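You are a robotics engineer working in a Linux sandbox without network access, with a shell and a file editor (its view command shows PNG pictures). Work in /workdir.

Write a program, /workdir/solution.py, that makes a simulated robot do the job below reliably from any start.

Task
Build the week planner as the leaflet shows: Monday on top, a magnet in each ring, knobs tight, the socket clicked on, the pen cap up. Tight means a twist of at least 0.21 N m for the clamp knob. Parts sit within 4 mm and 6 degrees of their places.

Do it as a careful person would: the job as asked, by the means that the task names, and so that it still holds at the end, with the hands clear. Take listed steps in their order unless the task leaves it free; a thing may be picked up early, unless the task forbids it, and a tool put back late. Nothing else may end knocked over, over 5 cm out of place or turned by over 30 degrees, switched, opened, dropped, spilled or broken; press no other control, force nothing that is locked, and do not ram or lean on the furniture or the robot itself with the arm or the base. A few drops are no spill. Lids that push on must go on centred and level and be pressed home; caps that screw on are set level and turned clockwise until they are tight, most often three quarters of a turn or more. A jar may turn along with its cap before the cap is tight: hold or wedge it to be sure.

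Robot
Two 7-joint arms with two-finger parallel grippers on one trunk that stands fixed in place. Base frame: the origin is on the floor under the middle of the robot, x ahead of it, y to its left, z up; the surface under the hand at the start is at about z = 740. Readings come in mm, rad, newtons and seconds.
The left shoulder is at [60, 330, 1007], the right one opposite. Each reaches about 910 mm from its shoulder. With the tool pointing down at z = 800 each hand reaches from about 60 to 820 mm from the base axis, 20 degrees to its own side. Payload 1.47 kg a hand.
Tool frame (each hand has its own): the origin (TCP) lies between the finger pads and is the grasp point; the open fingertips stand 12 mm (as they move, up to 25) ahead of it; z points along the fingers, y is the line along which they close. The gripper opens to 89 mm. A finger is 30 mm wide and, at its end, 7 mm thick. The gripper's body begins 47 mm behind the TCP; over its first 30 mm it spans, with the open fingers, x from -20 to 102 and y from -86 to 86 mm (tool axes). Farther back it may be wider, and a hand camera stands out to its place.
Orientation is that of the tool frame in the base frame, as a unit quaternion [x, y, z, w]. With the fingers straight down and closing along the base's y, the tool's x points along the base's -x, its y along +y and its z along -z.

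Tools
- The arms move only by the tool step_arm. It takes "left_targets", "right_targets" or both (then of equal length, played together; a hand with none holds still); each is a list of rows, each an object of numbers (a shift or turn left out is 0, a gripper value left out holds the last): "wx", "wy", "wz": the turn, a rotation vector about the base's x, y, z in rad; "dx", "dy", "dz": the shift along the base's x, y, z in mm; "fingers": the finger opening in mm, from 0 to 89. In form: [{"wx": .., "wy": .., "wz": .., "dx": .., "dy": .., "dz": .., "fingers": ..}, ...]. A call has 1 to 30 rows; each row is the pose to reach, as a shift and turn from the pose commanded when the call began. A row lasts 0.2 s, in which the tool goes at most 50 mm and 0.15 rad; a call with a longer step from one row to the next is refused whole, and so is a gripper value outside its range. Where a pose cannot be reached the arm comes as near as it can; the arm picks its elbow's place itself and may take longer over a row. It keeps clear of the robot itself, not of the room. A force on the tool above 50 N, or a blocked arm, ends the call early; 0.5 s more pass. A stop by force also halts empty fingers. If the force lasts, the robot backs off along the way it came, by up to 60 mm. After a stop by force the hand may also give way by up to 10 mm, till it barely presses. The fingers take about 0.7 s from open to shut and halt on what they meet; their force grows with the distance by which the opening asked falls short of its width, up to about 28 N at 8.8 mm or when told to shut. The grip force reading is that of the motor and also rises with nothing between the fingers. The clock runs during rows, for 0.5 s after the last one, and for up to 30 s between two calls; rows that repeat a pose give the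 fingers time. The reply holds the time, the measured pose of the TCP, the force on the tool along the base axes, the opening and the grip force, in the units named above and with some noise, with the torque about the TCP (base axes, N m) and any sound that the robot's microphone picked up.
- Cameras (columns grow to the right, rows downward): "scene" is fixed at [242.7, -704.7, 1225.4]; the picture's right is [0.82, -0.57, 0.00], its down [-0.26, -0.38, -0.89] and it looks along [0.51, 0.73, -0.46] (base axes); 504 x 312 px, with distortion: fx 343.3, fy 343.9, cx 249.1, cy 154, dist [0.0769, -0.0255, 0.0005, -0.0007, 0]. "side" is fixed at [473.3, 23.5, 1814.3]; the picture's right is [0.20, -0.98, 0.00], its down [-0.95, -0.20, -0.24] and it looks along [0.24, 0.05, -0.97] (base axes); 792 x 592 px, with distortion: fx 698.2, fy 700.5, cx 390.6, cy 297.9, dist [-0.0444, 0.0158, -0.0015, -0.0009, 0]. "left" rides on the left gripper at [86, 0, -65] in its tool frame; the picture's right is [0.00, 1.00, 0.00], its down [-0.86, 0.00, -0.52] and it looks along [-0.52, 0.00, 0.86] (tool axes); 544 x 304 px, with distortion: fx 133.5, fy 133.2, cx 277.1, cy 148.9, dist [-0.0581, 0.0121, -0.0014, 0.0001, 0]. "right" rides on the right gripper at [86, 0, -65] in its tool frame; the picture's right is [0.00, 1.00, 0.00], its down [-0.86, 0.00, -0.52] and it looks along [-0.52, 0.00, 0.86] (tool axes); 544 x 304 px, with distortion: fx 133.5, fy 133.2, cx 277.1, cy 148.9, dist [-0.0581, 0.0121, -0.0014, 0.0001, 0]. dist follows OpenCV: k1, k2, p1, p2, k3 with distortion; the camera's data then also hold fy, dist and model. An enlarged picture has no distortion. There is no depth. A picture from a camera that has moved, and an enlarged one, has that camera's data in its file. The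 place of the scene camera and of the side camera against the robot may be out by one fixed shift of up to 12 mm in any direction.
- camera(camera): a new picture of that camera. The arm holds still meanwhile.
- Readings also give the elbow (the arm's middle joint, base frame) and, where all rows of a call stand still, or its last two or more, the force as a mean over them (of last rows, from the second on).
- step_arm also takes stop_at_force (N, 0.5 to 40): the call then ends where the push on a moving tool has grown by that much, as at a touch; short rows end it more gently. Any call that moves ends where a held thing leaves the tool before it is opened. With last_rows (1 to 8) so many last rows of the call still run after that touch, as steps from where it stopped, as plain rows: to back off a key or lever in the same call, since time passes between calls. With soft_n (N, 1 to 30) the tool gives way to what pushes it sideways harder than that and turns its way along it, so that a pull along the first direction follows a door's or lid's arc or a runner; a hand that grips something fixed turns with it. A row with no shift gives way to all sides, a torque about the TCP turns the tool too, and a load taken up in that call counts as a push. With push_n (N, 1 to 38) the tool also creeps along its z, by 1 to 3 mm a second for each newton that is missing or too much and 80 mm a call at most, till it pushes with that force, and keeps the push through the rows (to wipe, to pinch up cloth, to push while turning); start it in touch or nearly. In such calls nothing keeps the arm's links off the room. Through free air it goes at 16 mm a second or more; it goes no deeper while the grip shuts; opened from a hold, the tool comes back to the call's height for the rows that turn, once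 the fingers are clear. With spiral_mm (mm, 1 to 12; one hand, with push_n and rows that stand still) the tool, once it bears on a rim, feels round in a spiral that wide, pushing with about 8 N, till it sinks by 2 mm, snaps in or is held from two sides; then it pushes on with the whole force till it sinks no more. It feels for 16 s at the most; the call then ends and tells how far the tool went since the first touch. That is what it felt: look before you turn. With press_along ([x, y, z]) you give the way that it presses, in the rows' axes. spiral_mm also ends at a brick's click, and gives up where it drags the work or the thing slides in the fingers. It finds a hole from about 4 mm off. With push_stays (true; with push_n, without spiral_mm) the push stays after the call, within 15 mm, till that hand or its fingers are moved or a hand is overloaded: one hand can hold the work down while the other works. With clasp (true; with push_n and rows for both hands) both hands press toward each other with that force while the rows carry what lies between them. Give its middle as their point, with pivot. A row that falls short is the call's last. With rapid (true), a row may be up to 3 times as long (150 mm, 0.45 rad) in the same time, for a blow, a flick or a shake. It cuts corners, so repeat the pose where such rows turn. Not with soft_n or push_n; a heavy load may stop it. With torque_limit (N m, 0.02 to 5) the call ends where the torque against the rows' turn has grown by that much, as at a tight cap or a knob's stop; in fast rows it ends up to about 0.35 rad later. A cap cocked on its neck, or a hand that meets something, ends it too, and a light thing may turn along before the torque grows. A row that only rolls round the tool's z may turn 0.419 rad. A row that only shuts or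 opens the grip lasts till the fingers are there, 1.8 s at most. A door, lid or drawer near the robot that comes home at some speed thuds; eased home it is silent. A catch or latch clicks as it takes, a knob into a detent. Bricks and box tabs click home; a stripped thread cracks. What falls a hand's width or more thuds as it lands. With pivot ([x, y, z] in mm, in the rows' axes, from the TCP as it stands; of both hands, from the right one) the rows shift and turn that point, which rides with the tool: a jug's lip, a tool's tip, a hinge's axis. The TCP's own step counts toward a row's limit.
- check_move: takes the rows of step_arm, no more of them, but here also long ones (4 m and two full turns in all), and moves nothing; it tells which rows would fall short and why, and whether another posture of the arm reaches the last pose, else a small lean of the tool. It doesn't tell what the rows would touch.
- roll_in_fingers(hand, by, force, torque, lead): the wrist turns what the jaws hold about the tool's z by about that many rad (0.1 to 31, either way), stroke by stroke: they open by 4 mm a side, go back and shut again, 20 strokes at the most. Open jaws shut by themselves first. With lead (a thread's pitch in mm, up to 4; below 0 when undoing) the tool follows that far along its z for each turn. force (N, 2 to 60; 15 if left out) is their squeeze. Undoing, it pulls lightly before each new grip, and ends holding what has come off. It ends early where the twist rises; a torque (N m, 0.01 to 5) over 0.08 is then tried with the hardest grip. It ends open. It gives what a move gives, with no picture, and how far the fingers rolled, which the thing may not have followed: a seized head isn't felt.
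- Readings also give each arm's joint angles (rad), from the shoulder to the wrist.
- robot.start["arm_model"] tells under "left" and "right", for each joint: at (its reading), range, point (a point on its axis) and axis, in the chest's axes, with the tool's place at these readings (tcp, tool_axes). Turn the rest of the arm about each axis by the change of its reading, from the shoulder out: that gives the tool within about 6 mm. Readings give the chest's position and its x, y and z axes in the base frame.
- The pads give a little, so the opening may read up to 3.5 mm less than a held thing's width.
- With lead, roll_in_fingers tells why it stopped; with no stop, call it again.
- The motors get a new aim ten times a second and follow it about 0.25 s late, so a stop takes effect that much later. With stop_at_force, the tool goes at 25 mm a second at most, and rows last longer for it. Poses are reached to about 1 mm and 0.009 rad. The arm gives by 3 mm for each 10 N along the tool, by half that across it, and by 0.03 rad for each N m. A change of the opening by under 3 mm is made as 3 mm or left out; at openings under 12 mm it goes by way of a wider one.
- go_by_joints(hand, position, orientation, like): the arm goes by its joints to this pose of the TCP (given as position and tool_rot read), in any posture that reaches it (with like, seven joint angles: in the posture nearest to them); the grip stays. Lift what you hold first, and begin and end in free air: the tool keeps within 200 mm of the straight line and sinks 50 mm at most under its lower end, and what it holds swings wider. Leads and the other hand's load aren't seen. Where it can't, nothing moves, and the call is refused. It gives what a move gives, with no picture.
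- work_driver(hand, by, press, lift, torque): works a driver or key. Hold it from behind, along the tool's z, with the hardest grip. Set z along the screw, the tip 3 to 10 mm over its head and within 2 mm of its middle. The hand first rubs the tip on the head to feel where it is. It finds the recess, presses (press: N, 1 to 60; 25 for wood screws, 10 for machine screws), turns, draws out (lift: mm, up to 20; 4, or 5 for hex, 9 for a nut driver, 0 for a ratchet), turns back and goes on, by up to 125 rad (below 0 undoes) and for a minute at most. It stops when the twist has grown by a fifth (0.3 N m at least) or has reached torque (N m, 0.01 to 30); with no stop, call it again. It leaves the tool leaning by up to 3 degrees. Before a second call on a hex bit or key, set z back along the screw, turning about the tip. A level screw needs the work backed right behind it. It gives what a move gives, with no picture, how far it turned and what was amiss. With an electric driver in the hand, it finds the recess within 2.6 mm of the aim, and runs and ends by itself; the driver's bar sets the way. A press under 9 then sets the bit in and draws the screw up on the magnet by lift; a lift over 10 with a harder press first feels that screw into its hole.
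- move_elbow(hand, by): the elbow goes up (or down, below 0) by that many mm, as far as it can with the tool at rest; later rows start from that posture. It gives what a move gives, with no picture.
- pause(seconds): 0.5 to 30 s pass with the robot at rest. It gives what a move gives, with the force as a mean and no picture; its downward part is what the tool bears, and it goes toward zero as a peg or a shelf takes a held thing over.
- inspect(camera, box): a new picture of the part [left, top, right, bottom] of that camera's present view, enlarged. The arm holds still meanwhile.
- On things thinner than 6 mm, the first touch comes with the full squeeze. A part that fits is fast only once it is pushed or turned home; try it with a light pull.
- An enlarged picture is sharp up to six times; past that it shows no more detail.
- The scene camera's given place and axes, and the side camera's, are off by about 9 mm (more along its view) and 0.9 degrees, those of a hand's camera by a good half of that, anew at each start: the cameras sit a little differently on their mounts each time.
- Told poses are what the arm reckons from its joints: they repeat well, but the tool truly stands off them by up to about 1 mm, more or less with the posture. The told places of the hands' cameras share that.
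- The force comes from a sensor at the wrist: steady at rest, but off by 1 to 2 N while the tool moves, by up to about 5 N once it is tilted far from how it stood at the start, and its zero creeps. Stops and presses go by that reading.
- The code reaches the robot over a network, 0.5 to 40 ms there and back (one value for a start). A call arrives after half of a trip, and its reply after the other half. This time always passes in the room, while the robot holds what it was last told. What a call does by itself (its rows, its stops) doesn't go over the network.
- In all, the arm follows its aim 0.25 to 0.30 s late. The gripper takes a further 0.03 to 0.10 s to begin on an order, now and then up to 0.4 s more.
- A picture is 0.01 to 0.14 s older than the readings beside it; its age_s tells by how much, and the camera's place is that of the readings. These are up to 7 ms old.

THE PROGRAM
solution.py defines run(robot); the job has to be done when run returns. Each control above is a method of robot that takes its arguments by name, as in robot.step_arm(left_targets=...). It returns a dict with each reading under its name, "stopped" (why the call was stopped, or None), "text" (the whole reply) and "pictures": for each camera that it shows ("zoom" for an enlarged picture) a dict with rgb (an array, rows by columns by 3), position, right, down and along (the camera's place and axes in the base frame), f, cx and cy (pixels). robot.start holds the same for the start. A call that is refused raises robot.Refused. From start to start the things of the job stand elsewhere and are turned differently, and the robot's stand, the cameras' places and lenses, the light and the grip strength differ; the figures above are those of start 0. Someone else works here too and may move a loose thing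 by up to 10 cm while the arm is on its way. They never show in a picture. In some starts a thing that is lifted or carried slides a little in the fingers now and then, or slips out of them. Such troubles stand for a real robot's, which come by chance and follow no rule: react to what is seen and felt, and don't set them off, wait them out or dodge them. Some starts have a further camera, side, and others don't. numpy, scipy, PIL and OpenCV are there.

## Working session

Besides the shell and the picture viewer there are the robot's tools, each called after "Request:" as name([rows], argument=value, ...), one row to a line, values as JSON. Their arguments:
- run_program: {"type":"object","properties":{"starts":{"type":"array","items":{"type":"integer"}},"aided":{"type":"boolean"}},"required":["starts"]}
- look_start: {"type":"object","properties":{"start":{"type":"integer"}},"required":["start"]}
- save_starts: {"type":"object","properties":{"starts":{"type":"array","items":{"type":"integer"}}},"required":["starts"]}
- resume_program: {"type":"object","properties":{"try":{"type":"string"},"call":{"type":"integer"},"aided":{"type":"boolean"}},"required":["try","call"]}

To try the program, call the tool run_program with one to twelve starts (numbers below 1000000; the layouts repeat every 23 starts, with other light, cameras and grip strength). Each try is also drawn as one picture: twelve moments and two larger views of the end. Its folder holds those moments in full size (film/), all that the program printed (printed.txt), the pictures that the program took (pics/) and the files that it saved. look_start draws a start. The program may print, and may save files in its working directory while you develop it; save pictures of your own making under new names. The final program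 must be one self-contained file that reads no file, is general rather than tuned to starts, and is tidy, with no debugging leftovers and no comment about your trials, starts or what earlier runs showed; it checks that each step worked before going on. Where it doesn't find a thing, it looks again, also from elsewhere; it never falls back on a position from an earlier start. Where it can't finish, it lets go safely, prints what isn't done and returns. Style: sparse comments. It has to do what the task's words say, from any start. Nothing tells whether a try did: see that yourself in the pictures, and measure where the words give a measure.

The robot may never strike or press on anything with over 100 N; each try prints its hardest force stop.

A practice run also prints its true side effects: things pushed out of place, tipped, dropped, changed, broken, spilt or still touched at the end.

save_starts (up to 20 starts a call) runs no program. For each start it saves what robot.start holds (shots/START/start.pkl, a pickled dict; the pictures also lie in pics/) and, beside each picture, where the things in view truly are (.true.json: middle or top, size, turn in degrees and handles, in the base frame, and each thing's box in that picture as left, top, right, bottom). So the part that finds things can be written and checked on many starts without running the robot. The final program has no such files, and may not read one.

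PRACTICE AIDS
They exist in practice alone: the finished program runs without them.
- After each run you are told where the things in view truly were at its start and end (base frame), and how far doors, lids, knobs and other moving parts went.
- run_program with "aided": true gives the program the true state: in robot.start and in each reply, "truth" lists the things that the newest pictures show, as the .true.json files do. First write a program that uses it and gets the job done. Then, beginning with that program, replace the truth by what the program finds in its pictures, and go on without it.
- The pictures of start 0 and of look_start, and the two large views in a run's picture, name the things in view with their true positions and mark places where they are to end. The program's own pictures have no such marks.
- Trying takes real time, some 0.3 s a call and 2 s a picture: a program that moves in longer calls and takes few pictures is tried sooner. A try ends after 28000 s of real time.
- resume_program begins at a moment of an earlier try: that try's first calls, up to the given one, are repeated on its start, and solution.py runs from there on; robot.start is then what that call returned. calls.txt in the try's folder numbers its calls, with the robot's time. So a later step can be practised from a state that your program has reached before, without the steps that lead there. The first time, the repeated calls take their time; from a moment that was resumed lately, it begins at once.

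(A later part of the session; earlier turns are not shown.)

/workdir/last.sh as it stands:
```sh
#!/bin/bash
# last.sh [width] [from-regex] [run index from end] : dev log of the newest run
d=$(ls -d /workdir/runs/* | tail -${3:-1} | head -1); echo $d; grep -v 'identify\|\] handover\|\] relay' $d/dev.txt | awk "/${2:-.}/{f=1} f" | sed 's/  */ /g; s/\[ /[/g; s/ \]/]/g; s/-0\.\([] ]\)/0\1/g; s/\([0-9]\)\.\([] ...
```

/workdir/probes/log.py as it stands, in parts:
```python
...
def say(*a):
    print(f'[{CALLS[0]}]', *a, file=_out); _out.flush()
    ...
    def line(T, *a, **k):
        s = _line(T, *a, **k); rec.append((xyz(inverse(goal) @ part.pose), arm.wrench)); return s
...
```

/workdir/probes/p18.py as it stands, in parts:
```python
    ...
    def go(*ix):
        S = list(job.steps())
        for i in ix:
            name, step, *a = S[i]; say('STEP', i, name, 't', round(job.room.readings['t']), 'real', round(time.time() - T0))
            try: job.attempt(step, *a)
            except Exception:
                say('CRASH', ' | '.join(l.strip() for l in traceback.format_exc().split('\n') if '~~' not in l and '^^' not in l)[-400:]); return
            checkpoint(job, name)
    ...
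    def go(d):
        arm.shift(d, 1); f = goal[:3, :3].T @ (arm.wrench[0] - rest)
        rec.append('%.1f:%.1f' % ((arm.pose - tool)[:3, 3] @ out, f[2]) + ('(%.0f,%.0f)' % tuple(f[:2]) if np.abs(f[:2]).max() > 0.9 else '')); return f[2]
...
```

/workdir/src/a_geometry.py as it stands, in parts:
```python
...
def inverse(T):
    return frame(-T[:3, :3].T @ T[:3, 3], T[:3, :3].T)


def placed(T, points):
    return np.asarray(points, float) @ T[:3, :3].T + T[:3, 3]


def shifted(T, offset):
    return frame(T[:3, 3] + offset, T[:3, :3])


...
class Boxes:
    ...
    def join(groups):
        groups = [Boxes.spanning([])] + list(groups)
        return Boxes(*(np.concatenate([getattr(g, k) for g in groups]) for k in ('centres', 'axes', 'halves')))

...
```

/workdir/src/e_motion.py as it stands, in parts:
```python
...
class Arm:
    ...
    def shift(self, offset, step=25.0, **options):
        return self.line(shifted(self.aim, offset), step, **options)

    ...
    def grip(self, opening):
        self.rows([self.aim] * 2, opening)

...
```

```bash
cd /workdir && cat src/e_motion.py src/g_plan.py
```

```text
def effort(q, other):
    return 0.7 * np.linalg.norm((q - other) * JOINT_WEIGHTS, axis=-1)


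class Part:
    """A thing with a shape, lying loose or riding on a hand or on another part."""

    def __init__(self, name, kind):
        self.name, self.kind, self.shape = name, kind, kind.shape
        self.carrier = self.offset = self.hold = self.looks = None

    @property
    def pose(self):
        if self.carrier is None:
            return self.offset
        return None if self.carrier.pose is None else self.carrier.pose @ self.offset

    @property
    def centre(self):
        return placed(self.pose, self.shape.middle)

    @property
    def boxes(self):
        return self.shape.boxes.at(self.pose)

    def put(self, T, carrier=None):
        self.carrier, self.offset = carrier, T if carrier is None else inverse(carrier.pose) @ T

    def regrip(self, T):
        """Notes that the part sits otherwise in the fingers."""
        self.put(T, self.carrier)
        self.hold = Hold(inverse(self.offset), self.hold.width, 0)

    def rides(self, carrier):
        return self.carrier is carrier or isinstance(self.carrier, Part) and self.carrier.rides(carrier)


class Room:
    """The robot's latest readings and everything known to stand around it."""

    def __init__(self, robot):
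        self.robot, self.readings = robot, dict(robot.start)
        self.parts = []
        self.fixtures = {'table': Boxes.spanning([(470, 1500), (-900, 900), (TABLE - 60, TABLE)]),
                         'trunk': Boxes.spanning([(-120, 130), (-210, 210), (300, 1150)]),
                         'leaflet': Boxes.spanning([(820, 1200), (-400, 400), (TABLE, TABLE + 320)]),
                         'rack': Boxes.spanning([(490, 950), (-600, 600), (TABLE, TABLE + 50)])}
        self.arms = self.left, self.right = Arm(self, 'left'), Arm(self, 'right')

    def call(self, control, **arguments):
        try:
            reply = getattr(self.robot, control)(**arguments)
        except self.robot.Refused as refusal:
            raise Trouble(f'{control} was refused: {refusal}')
        self.readings.update(reply)
        return reply

    def boxes(self, skip=()):
        return Boxes.join(part.boxes for part in self.parts if part.pose is not None and part not in skip)


class Arm:
    def __init__(self, room, hand):
        start = room.robot.start
        self.room, self.hand, self.side = room, hand, 1 if hand == 'left' else -1
        self.chain = Chain(start['arm_model'][hand], frame(start['chest position'], np.transpose(start['chest axes'])))
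        self.lens = lens = start['pictures'][hand]
        axes = Rotation.from_matrix(np.c_[lens['right'], lens['down'], lens['along']]).as_matrix()
        self.mount = inverse(self.pose) @ frame(lens['position'], axes)
        self.white, self.aim = np.ones(3), self.pose

    def reading(self, name):
        return np.array(self.room.readings[f'{self.hand}_{name}'], float)

    @property
    def pose(self):
        return frame(self.reading('position'), Rotation.from_quat(self.reading('tool_rot')).as_matrix())

    @property
    def joints(self):
        return self.reading('joint angles')

    @property
    def width(self):
        return float(np.clip(self.reading('grip_width'), 0, 89))

    @property
    def wrench(self):
        return np.array([self.reading('wrist_force'), self.reading('ft_torque')])

    @property
    def other(self):
        return self.room.right if self is self.room.left else self.room.left

    @property
    def load(self):
        return [part for part in self.room.parts if part.rides(self)]

    def hand_boxes(self, opening=None):
        """The gripper and what it holds, in the tool frame."""
        held = [part.shape.boxes.at(inverse(self.pose) @ part.pose) for part in self.load]
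        return Boxes.join([gripper_boxes(self.width if opening is None else opening)] + held)

    def body(self):
        centres, radii = self.chain.spheres(self.chain.forward(self.joints)[3])
        links = Boxes(centres[0], np.tile(np.eye(3), (len(radii), 1, 1)), np.outer(radii, [0.9] * 3))
        return Boxes.join([links, gripper_boxes(self.width).at(self.pose)])

    def obstacles(self, skip=()):
        return Boxes.join([*self.room.fixtures.values(), self.room.boxes(self.load + list(skip)), self.other.body()])

    def link_room(self, q, obstacles):
        centres, radii = self.chain.spheres(self.chain.forward(q)[3])
        return (obstacles.distances(centres.reshape(-1, 3)).min(0).reshape(len(centres), -1) - radii)[:, 1:].min(1)

    def postures(self, poses, obstacles, count=40):
        """Postures at the first pose from which the tool can run on through the others, and their costs."""
        q = self.chain.postures(poses[0])
        if not len(q):
            return q, np.zeros(0)
        order = np.argsort(self.chain.discomfort(q))[:1 + len(q) * 3 // 4]
        way = [T for A, B in zip(poses, poses[1:]) for T in between(A, B, 35)]
        trail, good = self.chain.follow(q[order[::1 + len(order) // count]], poses[:1] + way)
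        flat, shape = trail.reshape(-1, 7), trail.shape[:2]
        good &= self.link_room(flat, obstacles).reshape(shape).min(1) > 8
        good &= self.chain.agility(flat).reshape(shape).min(1) > (0.045 if way else 0)
        return trail[good, 0], self.chain.discomfort(flat).reshape(shape).max(1)[good]

    def route(self, goal, edge):
        """Postures to pass, by straight lines in joint space, that keep the arm clear on its way to the goal."""
        obstacles, hand, start = self.obstacles(), self.hand_boxes(), self.joints
        ends = self.chain.forward([start, goal])[0]
        slack = [min(hand.at(T).clearance(obstacles), MARGIN) - 4 for T in ends]
        ceiling = max(ends[:, 2, 3].max() + 80, TABLE + 380)
        edge = min(ends[:, 0, 3].min() - 30, edge)

        def free(a, b):
            q = np.linspace(a, b, 2 + int(np.sum(np.abs(b - a) * JOINT_WEIGHTS) / 0.035))
            poses = self.chain.forward(q)[0]
            at = poses[:, :3, 3]
            if at[:, 2].max() > ceiling or at[:, 0].min() < edge or self.link_room(q, obstacles).min() < 5:
                return False
            need = np.min([s + 0.2 * np.linalg.norm(at - T[:3, 3], axis=1) for s, T in zip(slack, ends)], 0)
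            return all(hand.at(poses[i]).clearance(obstacles) >= min(need[i], MARGIN)
                       for i in np.argsort(np.arange(len(q)) % 7))

        if free(start, goal):
            return [goal]
        random = np.random.default_rng(int(self.room.readings['t'] * 10))
        trees = [[[start]], [[goal]]]
        for attempt in range(400):
            mine, theirs = trees[attempt % 2], trees[1 - attempt % 2]
            aim = start + (goal - start) * random.uniform(size=7) + random.normal(size=7) * (0.15 + attempt / 600)
            if attempt < 60:
                end, across = ends[attempt % 2], (ends[1 - attempt % 2] - ends[attempt % 2])[:3, 3]
                offset = random.normal(size=3) * 30 + Z * (40 + 12 * (attempt % 20))
                offset += attempt // 20 * random.uniform(0, 0.6) * across
                aim = self.chain.follow(mine[0], between(end, shifted(end, offset), 60))[0][0, -1]
            aim = np.clip(aim, *self.chain.limits.T)
            branch = min(mine, key=lambda path: np.linalg.norm((path[-1] - aim) * JOINT_WEIGHTS))
            if not free(branch[-1], aim):
                continue
            mine.append(branch + [aim])
            for other in sorted(theirs, key=lambda path: np.linalg.norm((path[-1] - aim) * JOINT_WEIGHTS))[:3]:
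                if free(aim, other[-1]):
                    path = (mine[-1] + other[::-1])[::-1 if attempt % 2 else 1]
                    stops = [0]
                    while stops[-1] < len(path) - 1:
                        stops.append(next(j for j in range(len(path) - 1, stops[-1], -1)
                                          if j == stops[-1] + 1 or free(path[stops[-1]], path[j])))
                    return [path[i] for i in stops[1:]]
        return None

    def travel(self, T, *arguments, **options):
        if not self.reach(T, *arguments, **options):
            raise Trouble(f'the {self.hand} arm has no way to {T[:3, 3].round()}')

    def reach(self, T, then=(), like=None, opening=None, avoid=()):
        """Goes to T through free air, in a posture fit for the straight moves that follow; tells whether it could.

        What the hand holds stays over the table if there is any such way.
        """
        goals, costs = self.postures([T, *then], Boxes.join([self.obstacles(), *avoid]))
        goals = goals[np.argsort(costs + effort(goals, self.joints if like is None else like))]
        for edge, goal in itertools.product((500, 380) if self.load else (300,), goals[::1 + len(goals) // 4]):
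            stops = self.route(goal, edge)
            if stops and self.hop(stops, T):
                self.rows([T], opening)
                return True
        return False

    def hop(self, stops, T):
        """Runs through the postures in short hops; tells whether the robot took them all."""
        hops = [q for a, b in zip([self.joints] + stops, stops)
                for q in np.linspace(a, b, 2 + int(np.max(np.abs(b - a) * JOINT_WEIGHTS) / 0.8))[1:]]
        for q, pose in zip(hops, [*self.chain.forward(hops)[0][:-1], T]):
            try:
                reply = self.room.call('go_by_joints', hand=self.hand, position=pose[:3, 3].tolist(), like=q.tolist(),
                                       orientation=Rotation.from_matrix(pose[:3, :3]).as_quat().tolist())
            except Trouble:
                return False
            self.aim = self.pose if reply['stopped'] else pose
            if reply['stopped']:
                raise Trouble(f'the {self.hand} arm was stopped on its way')
        return True

    def rows(self, poses, opening=None, **options):
        rows = []
        for T in poses:
            values = np.r_[T[:3, 3] - self.aim[:3, 3], turn_vector(T[:3, :3] @ self.aim[:3, :3].T)].round(5)
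            rows.append(dict(zip(('dx', 'dy', 'dz', 'wx', 'wy', 'wz'), values.tolist())))
            if opening is not None:
                rows[-1]['fingers'] = float(opening)
        stopped = self.room.call('step_arm', **{f'{self.hand}_targets': rows}, **options)['stopped']
        self.aim = self.pose if stopped else poses[-1]
        return stopped

    def line(self, T, step=25.0, **options):
        """Moves straight to T; tells why it stopped short, if it did."""
        while True:
            poses = between(self.aim, T, step)
            stopped = self.rows(poses[:30], **options)
            if stopped or len(poses) <= 30:
                return stopped

    def shift(self, offset, step=25.0, **options):
        return self.line(shifted(self.aim, offset), step, **options)

    def creep(self, way, force, steps, rest):
        """Takes small steps along the way till they meet this force; tells whether they did."""
        for _ in range(steps):
            self.shift(0.8 * way)
            if (rest - self.wrench[0]) @ way > force:
                return True
        return False

    def grip(self, opening):
        self.rows([self.aim] * 2, opening)

    def picture(self, points=None, least=91):
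        """An enlarged picture of the region round the points; without points, of the whole view."""
        camera, lens = self.pose @ self.mount, self.lens
        size = np.array(lens['rgb'].shape[1::-1], float)
        low, high = np.zeros(2), size
        if points is not None:
            local = placed(inverse(camera), points)
            flat = local[:, :2] / np.maximum(local[:, 2:], 10)
            r2 = np.minimum(np.sum(flat ** 2, 1, keepdims=True), 5)
            pixels = flat * (1 + lens['dist'][0] * r2 + lens['dist'][1] * r2 ** 2) * lens['f'] + [lens['cx'], lens['cy']]
            low, high = np.clip(pixels.min(0), 0, size), np.clip(pixels.max(0), 0, size)
            span = size * np.clip(np.max((high - low + 8) / size), least / size[0], 1)
            low = np.clip((low + high - span) / 2, 0, size - span)
            high = low + span
        picture = self.room.call('inspect', camera=self.hand, box=np.r_[low, high].tolist())['pictures']['zoom']
        return View(picture, camera, self.white).block(Boxes.join([gripper_boxes(self.width).at(self.pose), self.other.body()]))

    def calibrate(self):
        """Finds how the camera really sits from pictures of the hand's own fingers over bare table."""
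        shots = []
        for opening in (22, 55, 89):
            self.grip(opening)
            corners = [(x, y, 10) for x in (-35, 22) for y in (-64, 64)]
            shots.append((finger_outline(self.width), self.picture(placed(self.pose, corners))))
        for sigma in ((4, 4, 7, 0.6, 0.6, 0.6), (1, 1, 1.5, 0.4, 0.4, 0.4)):
            for _, view in shots:
                view.pose, view.blockers = self.mount, Boxes.join([])
            fit = Fit(shots, np.eye(4), sigma, axes=self.mount[:3, :3], pivot=self.mount[:3, 3])
            self.mount = inverse(fit.pose) @ self.mount
        return fit.score

    def sees_from(self, T, points, screens):
        """The share of the points that the camera would see with the tool at T."""
        camera = T @ self.mount
        local = placed(inverse(camera), points)
        within = np.all(np.abs(local[:, :2]) < local[:, 2:] * [1.5, 1.0], 1)
        return np.mean(within & ~Boxes.join([screens, gripper_boxes(89).at(T).only(np.arange(13))]).hide(points, camera[:3, 3], 0))


# ---------------------------------------------------------------- planning how to hold things

HOVER = 60.0


def backed(tool, distance=HOVER):
    return shifted(tool, -distance * tool[:3, 2])


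class Spot:
    """Where a part is met: the poses that serve equally, the straight way out and the holds that suit."""

    def __init__(self, poses, lift=45 * Z, suits=lambda hold: True, loose=False):
        self.poses, self.lift, self.suits, self.loose, self.known = poses, lift, suits, loose, {}

    def way_out(self, tool):
        """Where the empty hand goes: back along its fingers, or up out of a deep seat."""
        return shifted(tool, self.lift) if np.linalg.norm(self.lift) > 62 and tool[2, 2] < -0.8 else backed(tool)


class Berth:
    """One arm's way to take or leave a part at a spot with one hold."""

    def __init__(self, arm, hold, spot, pose, grasp, opening, postures, costs):
        self.arm, self.hold, self.spot, self.pose, self.grasp, self.opening = arm, hold, spot, pose, grasp, opening
        self.postures, self.costs, self.cost = postures, costs, costs.min() + hold.cost / 2


class Leg:
    """A carry by one arm from one berth to another."""

    def __init__(self, take, leave):
        costs = (take.costs[:, None] + leave.costs + effort(take.postures[:, None], leave.postures)
                 + 0.5 * effort(take.postures, take.arm.joints)[:, None])
        self.take, self.leave, self.cost = take, leave, costs.min() + take.hold.cost
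        self.like = take.postures[costs.min(1).argmin()]


def total_cost(legs):
    return sum(leg.cost for leg in legs)


class Planner:
    """Finds holds, and stops on the way, with which a part gets from where it is to where it belongs."""

    def __init__(self, room, part, ignore=()):
        self.room, self.part = room, part
        self.holds = sorted(part.kind.holds, key=lambda hold: hold.cost)
        skip = [other for other in room.parts if other is part or other.rides(part) or other in ignore]
        self.obstacles = Boxes.join([*room.fixtures.values(), room.boxes(skip)])

    def opening(self, hold, tool, spot):
        """The widest opening with which the hand comes and goes untouched, and the room that it has."""
        shut = gripper_boxes(hold.width)
        if any(shut.at(shifted(tool, spot.lift * s)).clearance(self.obstacles, 5) < 1 for s in (0, 0.3, 0.6, 1)):
            return None, 0
        for spare in (20, 13, 8):
            opening = min(hold.width + spare, 89)
            hand = gripper_boxes(opening)
            way = (spot.way_out(tool) - tool)[:3, 3]
            room = min(hand.at(shifted(tool, s * way)).clearance(self.obstacles, 9) for s in (0, 0.2, 0.5, 1))
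            if room > 1 + spare / 8:
                return opening, min(room, spare / 2)
        return None, 0

    def berth(self, arm, hold, spot):
        """The cheapest way for this arm to meet the part at the spot with this hold, if there is any."""
        if (arm, hold) not in spot.known:
            grasps = [hold.tool, *hold.leans * spot.loose] if spot.suits(hold) else []
            found = (self.berth_with(arm, hold, spot, grasp) for grasp in grasps)
            spot.known[arm, hold] = next(filter(None, found), None)
        return spot.known[arm, hold]

    def berth_with(self, arm, hold, spot, grasp):
        tools = [pose @ grasp for pose in spot.poses]
        stretch = np.array([np.linalg.norm(backed(tool, 247)[:3, 3] - arm.chain.points[1]) for tool in tools])
        found, tried = [], 0
        for i in np.argsort(np.abs(stretch - 470)):
            tool = tools[i]
            if stretch[i] > 715 or tool[2, 2] > 0.3 or len(found) > 2 or tried > 5:
                continue
            opening, room = self.opening(hold, tool, spot)
            if opening is not None:
                tried += 1
                postures, costs = arm.postures([tool, shifted(tool, spot.lift), spot.way_out(tool)], self.obstacles, 10)
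                if len(costs):
                    costs += 2 / (room + 1) + (grasp is not hold.tool)
                    found.append(Berth(arm, hold, spot, spot.poses[i], grasp, opening, postures, costs))
        return min(found, key=lambda berth: berth.cost, default=None)

    def berths(self, spot, limit=30):
        """For each arm, the berths at the spot with the best holds."""
        return [berth for arm in self.room.arms
                for berth in itertools.islice(filter(None, (self.berth(arm, h, spot) for h in self.holds)), limit)]

    def direct(self, start, end, choices=None, enough=6):
        """The cheapest single carry from start to end, as a list of one leg or none."""
        found = []
        first, second = (start, end) if len(start.poses) < len(end.poses) else (end, start)
        for hold, arm in choices or itertools.product(self.holds, self.room.arms):
            if len(found) >= enough and hold.cost > found[-1].take.hold.cost + 0.01 or len(found) >= 3 * enough:
                break
            if end.suits(hold) and self.berth(arm, hold, first) and self.berth(arm, hold, second):
                found.append(Leg(self.berth(arm, hold, start), self.berth(arm, hold, end)))
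        return sorted(found, key=lambda leg: leg.cost)[:1]

    def relay(self, start, stops, end):
        """Two carries, with a new hold taken at one of the stops."""
        choices = [[(b.hold, b.arm) for b in sorted(self.berths(spot), key=lambda b: b.hold.cost)] for spot in (start, end)]
        found = []
        for stop in stops if all(choices) else ():
            legs = self.direct(start, stop, choices[0], 3)
            legs += self.direct(stop, end, choices[1], 3) if legs else []
            found += [legs] * (len(legs) == 2)
            if len(found) >= 4:
                break
        return min(found, key=total_cost, default=[])

    def handover(self, start, end):
        """Two carries, with the part passed from hand to hand."""
        pairs = [(a, b) for a in self.berths(start) for b in self.berths(end) if a.arm is not b.arm]
        found = []
        for a, b in sorted(pairs, key=lambda pair: pair[0].cost + pair[1].cost):
            tools = [a.hold.tool, b.hold.tool]
            hands = [Boxes.join(gripper_boxes(c.hold.width + 20).at(backed(c.hold.tool, s)) for s in (0, HOVER)) for c in (a, b)]
            span = backed(tools[0], 200)[:3, 3] - backed(tools[1], 200)[:3, 3]
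            if np.linalg.norm(span) < 220 or hands[0].clearance(hands[1]) < 16:
                continue
            middle = (tools[0][:3, 3] + tools[1][:3, 3]) / 2
            for ahead, at in (((0.5, 0, -1), (590, 0, TABLE + 170)), ((1, 0, -0.5), (590, 0, TABLE + 200)),
                              ((0.5, 0, -1), (520, 0, TABLE + 290)), ((1, 0, -0.5), (580, 0, TABLE + 340))):
                R = Rotation.align_vectors([a.arm.side * Y, unit(np.array(ahead, float))],
                                           [unit(span), tools[0][:3, 2] + tools[1][:3, 2]])[0].as_matrix()
                spot = Spot([frame(at - R @ middle, R)], 0 * Z)
                if self.part.shape.boxes.at(spot.poses[0]).clearance(self.obstacles) > 25:
                    give, take = self.berth(a.arm, a.hold, spot), self.berth(b.arm, b.hold, spot)
                    if give and take:
                        found.append([Leg(a, give), Leg(take, b)])
                        break
            if len(found) >= 6:
                break
        return min(found, key=total_cost, default=[])
```

```bash
cd /workdir && cat probes/p18.py cfg.py build.sh; grep -n 'stops so far' runs/038_start12/dev.txt | head -2 | cut -c1-400; sed -n '/^\[1143\]/,/^\[1152\]/p' runs/038_start12/dev.txt | cut -c1-300
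```

```text
FAST = [0]
import json
def main(robot):
    cfg = json.load(open('/workdir/cfg.json'))
    job = make_job(robot, cfg.get('resume')); N = int(os.getcwd().split('start')[-1])
    def go(*ix):
        S = list(job.steps())
        for i in ix:
            name, step, *a = S[i]; say('STEP', i, name, 't', round(job.room.readings['t']), 'real', round(time.time() - T0))
            try: job.attempt(step, *a)
            except Exception:
                say('CRASH', ' | '.join(l.strip() for l in traceback.format_exc().split('\n') if '~~' not in l and '^^' not in l)[-400:]); return
            checkpoint(job, name)
    for line in cfg['steps']:
        try: exec(line, dict(globals(), job=job, N=N, go=go))
        except Exception:
            say('CRASH', ' | '.join(l.strip() for l in traceback.format_exc().split('\n') if '~~' not in l and '^^' not in l)[-400:]); job.recover()

def mag2(job, level, upright, ops, high=0, pitch=(0, 35), step=0.8):
    goal = job.strips[level].pose @ job.rings[level]; out = goal[:3, 2]
    m = job.nearest(job.magnets, goal[:3, 3])
    spins = m.kind.spins[::12] if upright else m.kind.spins[6::12]
    b = job.bring(m, Spot([shifted(goal, high * Z) @ s for s in spins], 35 * out, lambda h: pitch[0] - 1 < np.degrees(np.arccos(-h.tool[2, 2])) < pitch[1]))
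    arm = b.arm; tool = b.pose @ inverse(m.offset)
    def true():
        arm.picture(cube(goal[:3, 3], 30)); t = min((t for t in TRUTH['things'] if 'magnet' in t['name']), key=lambda t: np.linalg.norm(t['centre'] - goal[:3, 3]))
        return str(np.r_[placed(inverse(goal), t['centre']).round(), t['tilt'], (t['yaw'] + 180) % 180].astype(int))
    arm.line(shifted(tool, 5 * out), 5); arm.shift(0 * Z); rest = arm.wrench[0]; rec = []
    def go(d):
        arm.shift(d, 1); f = goal[:3, :3].T @ (arm.wrench[0] - rest)
        rec.append('%.1f:%.1f' % ((arm.pose - tool)[:3, 3] @ out, f[2]) + ('(%.0f,%.0f)' % tuple(f[:2]) if np.abs(f[:2]).max() > 0.9 else '')); return f[2]
    for op in ops.split():
        k, v = op[0], float(op[1:] or 0); rec.append('|' + op)
        if k == 'p':
            for _ in range(14):
                if go(-step * out) > v: break
        if k == 'u':
            for _ in range(5):
                if go(step * out) < -v: break
        if k == 't': rec.append(true())
        if k == 'o': arm.grip(v); rec.append(true())
        if k == 'z': go(v * Z)
        if k == 'x': go(v * goal[:3, 0])
    say('PROFILE', level, ' '.join(rec))
    m.put(b.pose, job.base); arm.grip(b.opening); arm.line(backed(arm.aim))
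import sys, json
a=sys.argv[1:]; res=None
if a[0][0]=='@': r,c=a[0][1:].split(':'); res=[r,int(c)]; a=a[1:]
json.dump(dict(resume=res,steps=a),open('/workdir/cfg.json','w'))
#!/bin/bash
# usage: build.sh [extra dev files...]
cd /workdir
cat src/*.py "$@" > solution.py
(cd /workdir/tmp && python3 -c "import runpy; runpy.run_path('/workdir/solution.py')['run']") && wc -l solution.py
93:[1145]   ~ step_arm stops so far: 1, the hardest at 50 N | stopped in row 8 (right hand): the force on the tool passed its limit at 50 N (the readings are from after the stop); the commanded pose is now the measured one
94:[1146]   ~ step_arm stops so far: 1, the hardest at 50 N
[1143] cling 4 True 2.5 False 6.8 [0.3 0.  0.1]
[1145]   ~ step_arm stops so far: 1, the hardest at 50 N | stopped in row 8 (right hand): the force on the tool passed its limit at 50 N (the readings are from after the stop); the commanded pose is now the measured one
[1146]   ~ step_arm stops so far: 1, the hardest at 50 N
[1147]   ~ step_arm stops so far: 1, the hardest at 50 N
[1148]   site 32 q 0.40 n 510 d [-2.68 -1.66 -0.08] [ 0.23  0.97 -0.19] eye [596.   7. 903.]
[1148]   see magnet [32] q 0.02 s 0.05 n 139 mm 0.30 d [-0.75 -3.15 -7.87] [ 0.   -0.05  0.01]
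[1148] MAGNET [ 0.03 -3.14 -7.86] true[-18.4   0.6 -27.4] y-58 t180
[1149]   ~ step_arm stops so far: 1, the hardest at 50 N
[1150]   ~ step_arm stops so far: 1, the hardest at 50 N
[1151]   ~ step_arm stops so far: 1, the hardest at 50 N
[1152]   ~ step_arm stops so far: 1, the hardest at 50 N
```

```bash
cd /workdir && cp -r src bak/src_05 && python3 - <<'E'
import re
s=open('probes/p18.py').read()
s=s.replace("arm.line(shifted(tool, 5 * out), 5); arm.shift(0 * Z)","arm.line(shifted(tool, 6 * out), 5); arm.shift(0 * Z)")
s=s.replace("return str(np.r_[placed(inverse(goal), t['centre']).round(), t['tilt'], (t['yaw'] + 180) % 180].astype(int))","AT[:] = placed(inverse(goal), t['centre']); return str(np.r_[AT.round(1), t['tilt'], round((t['yaw'] + 180) % 180)])")
s=s.replace("FAST = [0]\n","FAST = [0]; AT = np.zeros(3)\n")
s=s.replace("        if k == 'z': go(v * Z)\n","""        if k == 'z': go(v * Z)
        if k == 'i': rec.append(str(arm.shift(-v * out, 1, stop_at_force=2.5))[:9]); go(0 * Z)
        if k == 'b': go(v * out)
        if k == 'r':
            d = (arm.aim - tool)[:3, 3] @ out
            if AT[2] > 15: break
            arm.line(shifted(tool, d * out + goal[:3, :2] @ AT[:2] - high * Z), 5); arm.grip(4)
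            rec.append(str(arm.line(shifted(tool, d * out + (v - high) * Z), 1, stop_at_force=10))[:9]); go(0 * Z)
        if k == 'n': say('PROFILE', level, ' '.join(rec)); rec.clear()
""")
open('probes/p18.py','w').write(s)
E
./build.sh probes/log.py probes/p18.py && python3 cfg.py @034_start12:761 "go(12)" "mag2(job,4,True,'t o18.5 i7.5 t o26',1.3)" "mag2(job,3,True,'t o17.5 i7.5 t o26',1.3)" "mag2(job,2,True,'t o18.5 i7.5 t o26',1.3)" "mag2(job,1,True,'t o16.8 i7.5 t o26',1.3)" "mag2(job,0,False,'p1.2 u1 z4.5 p1.2 t o22 n r4.5 u1 p1.2 t o22 n r4.5 u1 p1.2 t o36 n r4.5 u1 p1.2 t o36 n r4.5 u1 p3 t o22 n r4.5 u1 p3 t o19 n r4.5 u1 p1.2 t o19 n r3 u1 p1.2 t o22',0,(25,35))" "go(18,19,20)"
```

```text
2163 solution.py
```

Request:
resume_program(try="034_start12", call=761, aided=true)

```text
start 12: the program ran to its end; ended at 1687 s after 450 calls; force stops 0; side effects: none; picture: runs/039_start12/film.png
truly, at the start (base frame, mm): planner base middle [715.0, 46.0, 760.0], turned -82.0 degrees; grooved post middle [751.0, -145.0, 751.0], turned -98.0 degrees; grooved post middle [706.0, -211.0, 751.0], turned -87.0 degrees; head rail middle [787.0, -288.0, 750.0], turned -1.0 degrees; day strip middle [729.0, 356.0, 759.0], turned -90.0 degrees; pin magnet middle [596.0, 77.0, 751.0], turned -79.0 degrees; day strip middle [578.0, 347.0, 743.0], turned -90.0 degrees; pin magnet middle [561.0, 170.0, 751.0], turned -83.0 degrees; day strip middle [774.0, 380.0, 755.0], turned -89.0 degrees; pin magnet middle [600.0, 124.0, 751.0], turned -77.0 degrees; day strip middle [541.0, 359.0, 755.0], turned -96.0 degrees; pin magnet middle [605.0, -17.0, 751.0], turned -118.0 degrees; day strip middle [627.0, 376.0, 759.0], turned -92.0 degrees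; pin magnet middle [598.0, -134.0, 751.0], turned -67.0 degrees; planner pen middle [825.0, 320.0, 751.0], turned -180.0 degrees; mini eraser middle [820.0, -369.0, 753.0], turned -25.0 degrees
truly, at the end (base frame, mm): planner base middle [623.0, 43.0, 760.0], turned -90.0 degrees; grooved post middle [644.0, -72.0, 856.0], turned 90.0 degrees; grooved post middle [643.0, 157.0, 856.0], turned -91.0 degrees; head rail middle [643.0, 42.0, 944.0], turned 90.0 degrees; day strip middle [643.0, 42.0, 795.0], turned -90.0 degrees; pin magnet middle [613.0, 6.0, 767.0], turned -62.0 degrees; day strip middle [643.0, 42.0, 825.0], turned -90.0 degrees; pin magnet middle [626.0, 44.0, 882.0], turned 90.0 degrees; day strip middle [643.0, 42.0, 855.0], turned -90.0 degrees; pin magnet middle [626.0, 78.0, 825.0], turned 96.0 degrees; day strip middle [643.0, 43.0, 885.0], turned -90.0 degrees; pin magnet middle [626.0, -29.0, 852.0], turned 113.0 degrees; day strip middle [643.0, 43.0, 915.0], turned -90.0 degrees; pin magnet middle [625.0, 10.0, 912.0], turned -128.0 degrees; planner pen middle [589.0, -70.0, 835.0], turned -14.0 degrees; mini eraser middle [592.0, 103.0, 761.0], turned 90.0 degrees
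```

```bash
cd /workdir && ./last.sh 420 . | grep -v ' see \| site \|stops so far' | head -100
```

```text
/workdir/runs/039_start12
[761] STEP 12 finding the rings t 1208 real 2
[764] ring 34.5 0.389 -0.012
[764] ring -36.5 0.441 -0.006
[764] ring 71.0 0.522 -0.002
[764] ring -0.5 0.788 -0.002
[764] ring 35.5 0.695 -0.013
[764] TAKE magnet right c5.1 h[-5 0 40] o36 [590 -134 780] z[0.26 0 -0.97] x[-1 0 -0.3] -> [602 13 916] z[0.97 -0.25 0] x[0.3 1 0]
[777] held 15.4 true[-0.8 -0.2 -0.1] y-67 t0
[792] PROFILE 4 |t [-0.9 0.6 17.5 90 90] |o18.5 [-0.9 -2.4 15.5 71 51] |i7.5 stopped i 2.3:0.5 |t [-0.8 -2.4 14.5 70 49] |o26 [-0.8 -2.4 14.5 71 51]
[794] TAKE magnet left c3.9 h[0 0 33] o36 [681 240 773] z[0 0 -1] x[0.3 -1 0] -> [608 44 886] z[1 0 0] x[0 1 0]
[807] held 15.4 true[-0.1 -0.7 0.9] y-68 t0
[825] PROFILE 3 |t [0.1 2.7 17.4 90 90] |o17.5 [0.1 -0.3 14.4 68 90] |i7.5 stopped i 5.3:0.5(-0,-2) |t [0.1 -0.3 14.4 70 90] |o26 [0.1 -2.3 14.4 71 90]
[827] TAKE magnet right c3.7 h[0 0 33] o36 [540 -160 773] z[0 0 -1] x[1 0.3 0] -> [608 -28 856] z[1 0 0] x[0 -1 0]
[840] held 15.4 true[1 0.7 0.3] y-118 t0
[856] PROFILE 2 |t [1.5 1.5 17.8 90 90] |o18.5 [0.5 -1.5 14.8 68 115] |i7.5 stopped i 5.7:1.0(-0,-2) |t [0.5 -1.5 14.8 68 115] |o26 [0.5 -1.5 14.8 69 113]
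[858] TAKE magnet right c4.2 h[0 0 33] o36 [600 -320 774] z[0 0 -1] x[0.7 0.7 0] -> [608 80 826] z[1 0 0] x[0 -1 0]
[869] held 14.7 true[0.2 1.3 0.6] y-108 t0
[885] PROFILE 1 |t [0.9 1.8 18.3 90 90] |o16.8 [1 0.8 14.4 77 97] |i7.5 stopped i 4.0:0.3 |t [1 0.8 14.4 76 97] |o26 [1 0.8 14.4 77 97]
[887] TAKE magnet right c4.9 h[9 0 35] o36 [540 -328 775] z[0 0.5 -0.87] x[0 -0.9 -0.5] -> [607 9 803] z[0.87 0 -0.5] x[0.5 0 0.9]
[899] held 15.4 true[-0.2 -1.8 0.5] y177 t0
[927] PROFILE 0 |p1.2 5.9:-0.1 4.9:-0.1 3.5:0.1 2.7:0.2 2.8:-0.2 1.7:0.0 1.4:1.7 |u1 1.4:0.8 2.2:0.1 2.3:0.1 3.7:0.1 4.7:-0.2 |z4.5 4.4:-0.1 |p1.2 4.3:-0.1 3.4:-0.3 1.9:0.2 1.4:1.0 1.3:1.9 |t [-1.1 6.6 12.7 92 90] |o22 [-1.1 0.6 12.7 90 90] |n
[945] PROFILE 0 |r4.5 None 0.8:0.2 |u1 1.6:0.0 1.4:0.2 2.8:-0.2 4.1:0.1 4.0:0.2 |p1.2 4.1:0.3 2.9:0.2 1.6:0.1 1.8:0.0 0.7:0.2 0.3:2.7 |t [-1.1 4.6 12.7 90 90] |o22 [-0.1 -1.4 12.7 90 90] |n
[955] PROFILE 0 |r4.5 stopped i -0.8:0.3(1,-3) |u1 -0.8:-1.4(-0,-3) |p1.2 -0.8:0.1(1,-1) -1.3:1.4 |t [-0.1 1.6 12.7 89 90] |o36 [-0.1 1.6 13.7 90 90] |n
[969] PROFILE 0 |r4.5 None -1.7:0.2(1,-4) |u1 -1.0:-0.8(-0,-3) -1.0:-0.9(-0,-3) -0.8:-3.6(-0,-4) |p1.2 -0.8:-2.6(1,-4) -0.9:-0.9(1,-3) -1.7:0.5(1,-3) -1.8:2.1(1,-3) |t [0.9 3.6 12.7 89 90] |o36 [0.9 3.6 12.7 90 90] |n
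[982] PROFILE 0 |r4.5 None -2.1:2.5(1,0) |u1 -1.3:-0.7(1,-1) -1.2:-1.6(1,-0) |p3 -1.1:0.0 -1.7:1.4(-1,0) -2.0:3.0(-1,1) -2.0:4.5 |t [0.9 4.6 12.7 90 90] |o22 [0.9 4.6 12.7 90 90] |n
[997] PROFILE 0 |r4.5 None -2.5:2.3(2,-2) |u1 -2.5:2.3(2,-2) -2.5:0.3(1,-3) -2.0:-2.7(-0,1) |p3 -2.0:-1.1(1,3) -2.0:0.2(1,2) -2.1:0.5(1,3) -2.2:1.5(1,3) -2.5:3.8(1,3) |t [-0.1 1.6 12.7 88 90] |o19 [-0.1 1.6 12.7 90 90] |n
[1013] PROFILE 0 |r4.5 None -3.1:3.4 |u1 -3.4:1.8 -3.5:0.8 -2.5:0.0 -2.5:-0.2 -1.5:0.0 |p1.2 -1.4:0.1 -2.3:0.0 -3.3:0.1 -3.5:2.1 |t [-0.1 -1.4 12.7 88 90] |o19 [-0.1 -5.4 15.7 106 93] |n
[1013] PROFILE 0 |r3
[1015] STEP 18 the eraser t 1466 real 341
[1015] TAKE eraser right c5.2 h[4 0 29] o53 [814 -368 769] z[0.23 -0.11 -0.97] x[0.9 -0.4 0.3] -> [536 -160 769] z[0.26 0 -0.97] x[1 0 0.3]
[1027] held 32.6 true[-0.1 -0.3 0.4] y-25 t0
[1038] TAKE eraser right c3.9 h[0 4 31] o89 [538 -156 771] z[0 -0.26 -0.97] x[0 1 -0.3] -> [590 103 779] z[0.26 0 -0.97] x[-1 0 -0.3]
[1049] held 71.0 true[0 3.4 0.4] y0 t0
[1061] lined True true[-2.5 0.1 1.4] y90 t0 base true[-1.6 -1.3 0.7] y-90 t0
[1079] lower end [0.2 -1.4 1.2 0 0 0.1] F [-0.7 -2.6 7.4 0.2 0.1 0] steps 18 maxlat 2.6 maxT 0.17 Fz 3:1 1:2 1:4 1:5 1:7
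[1082] CONFIRM eraser true[-1.6 0.2 1] y90 t0 base true[-1.6 -1.3 0.7] y-90 t0
[1082] STEP 19 the socket t 1541 real 422
[1082] TAKE socket right c3.0 h[-7 0 46] o46 [680 -334 786] z[0.48 -0.13 -0.87] x[-0.8 0.2 -0.5] -> [583 -69 802] z[0.5 0 -0.87] x[-0.9 0 -0.5]
[1094] held 25.9 
[1106] lined True base true[-1.6 -1.3 0.7] y-90 t0
[1126] lower end [-0.1 -0.7 5.6 -0.1 0.1 0] F [-0.1 0.1 3.9 -0.1 -0.1 0] steps 20 maxlat 2.7 maxT 0.19 Fz 7:1 6:2 6:3 6:2 5:4 5:2 5:4 6:2 6:4
[1137] press 25 -90 right [0.12 0.57 6.88] [-0.6 -0.1 1.1] [0.03 -0.03 0.01]
[1138] press 25 -90 right [0.12 0.57 6.68] [-0.3 -0.3 2.3] [0.01 -0.06 0.01]
[1139] press 25 -90 right [-0.38 0.37 6.48] [-0.3 0.1 4.2] [0.02 0.01 -0.01]
[1140] press 25 -90 right [0.22 0.87 6.28] [0 -0.6 5.7] [-0.04 -0.01 0]
[1141] press 25 -90 right [0.12 0.67 6.18] [0.1 -0.1 6.9] [-0.01 -0.02 0]
[1142] press 25 -90 right [0.52 1.07 5.88] [0.3 -0.1 8.5] [-0.01 -0.04 -0.02]
[1143] press 25 -90 right [0.62 0.97 5.28] [0.2 -0.6 9.2] [-0.03 -0.03 0]
[1144] press 25 -90 right [1.02 1.07 5.08] [0.3 -1 10.7] [-0.02 -0.03 0.02]
[1145] press 25 -90 right [1.02 1.07 4.78] [0.8 -0.8 12] [-0.07 0 0]
[1146] press 25 -90 right [1.02 1.27 4.18] [0.8 -1.2 13.4] [-0.08 -0.01 0.01]
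[1147] press 25 -90 right [1.42 1.47 4.08] [0.8 -1.4 13.6] [-0.1 -0.02 0.01]
[1148] press 25 -90 right [2.02 1.37 3.78] [1 -0.8 14.5] [-0.06 0.01 0.02]
[1149] press 25 -90 right [1.72 1.57 1.48] [0.9 -0.5 13.3] [-0.08 0 0]
[1150] ~ step_arm heard: snap
[1150] press 25 -90 right [2.22 0.97 0.78] [0.6 -0.8 14.5] [-0.02 0.02 0.01]
[1151] press 25 -90 right [2.22 1.27 0.68] [-0.6 -2.5 17.4] [-0.08 0.08 0.01]
[1152] press 25 -90 right [1.92 1.17 0.58] [0.4 -1.5 18.2] [-0.03 0.03 0.01]
[1153] press 25 -90 right [1.92 1.47 0.48] [-1.6 -2.5 20.3] [-0.04 0.1 0.02]
[1154] press 25 -90 right [1.92 1.47 0.38] [-0.2 -1.2 21.4] [-0.03 0.08 0]
[1155] press 25 -90 right [1.82 1.47 0.38] [-0.8 -1.7 23] [-0.02 0.07 0]
[1156] press 25 -90 right [1.92 1.87 0.18] [-1 -1.9 24.5] [-0.04 0.11 0]
[1161] CONFIRM socket base true[-1.6 -0.3 0.7] y-90 t0
[1161] STEP 20 the pen t 1624 real 584
[1161] TAKE pen left c6.1 h[-20 0 82] o24 [822 305 771] z[0.26 0 -0.97] x[0 -1 0] -> [570 -69 846] z[1 0 0] x[0 0 1]
[1175] held 15.7 true[-0.2 -0.3 -0.1] y-4 t90
[1187] lined True true[-1.8 -0.5 1.6] y-14 t0 base true[-1.6 -0.3 0.7] y-90 t0
[1208] lower end [-0.1 -0.6 2 -0.2 -0.2 0] F [-0.4 0.1 6.3 0 0 0] steps 21 maxlat 0.9 maxT 0.08 Fz 2:2 2:3 2:5 2:6
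[1211] CONFIRM pen true[-1 -1.3 3.6] y-14 t1 base true[-1.6 -0.3 0.7] y-90 t0
```

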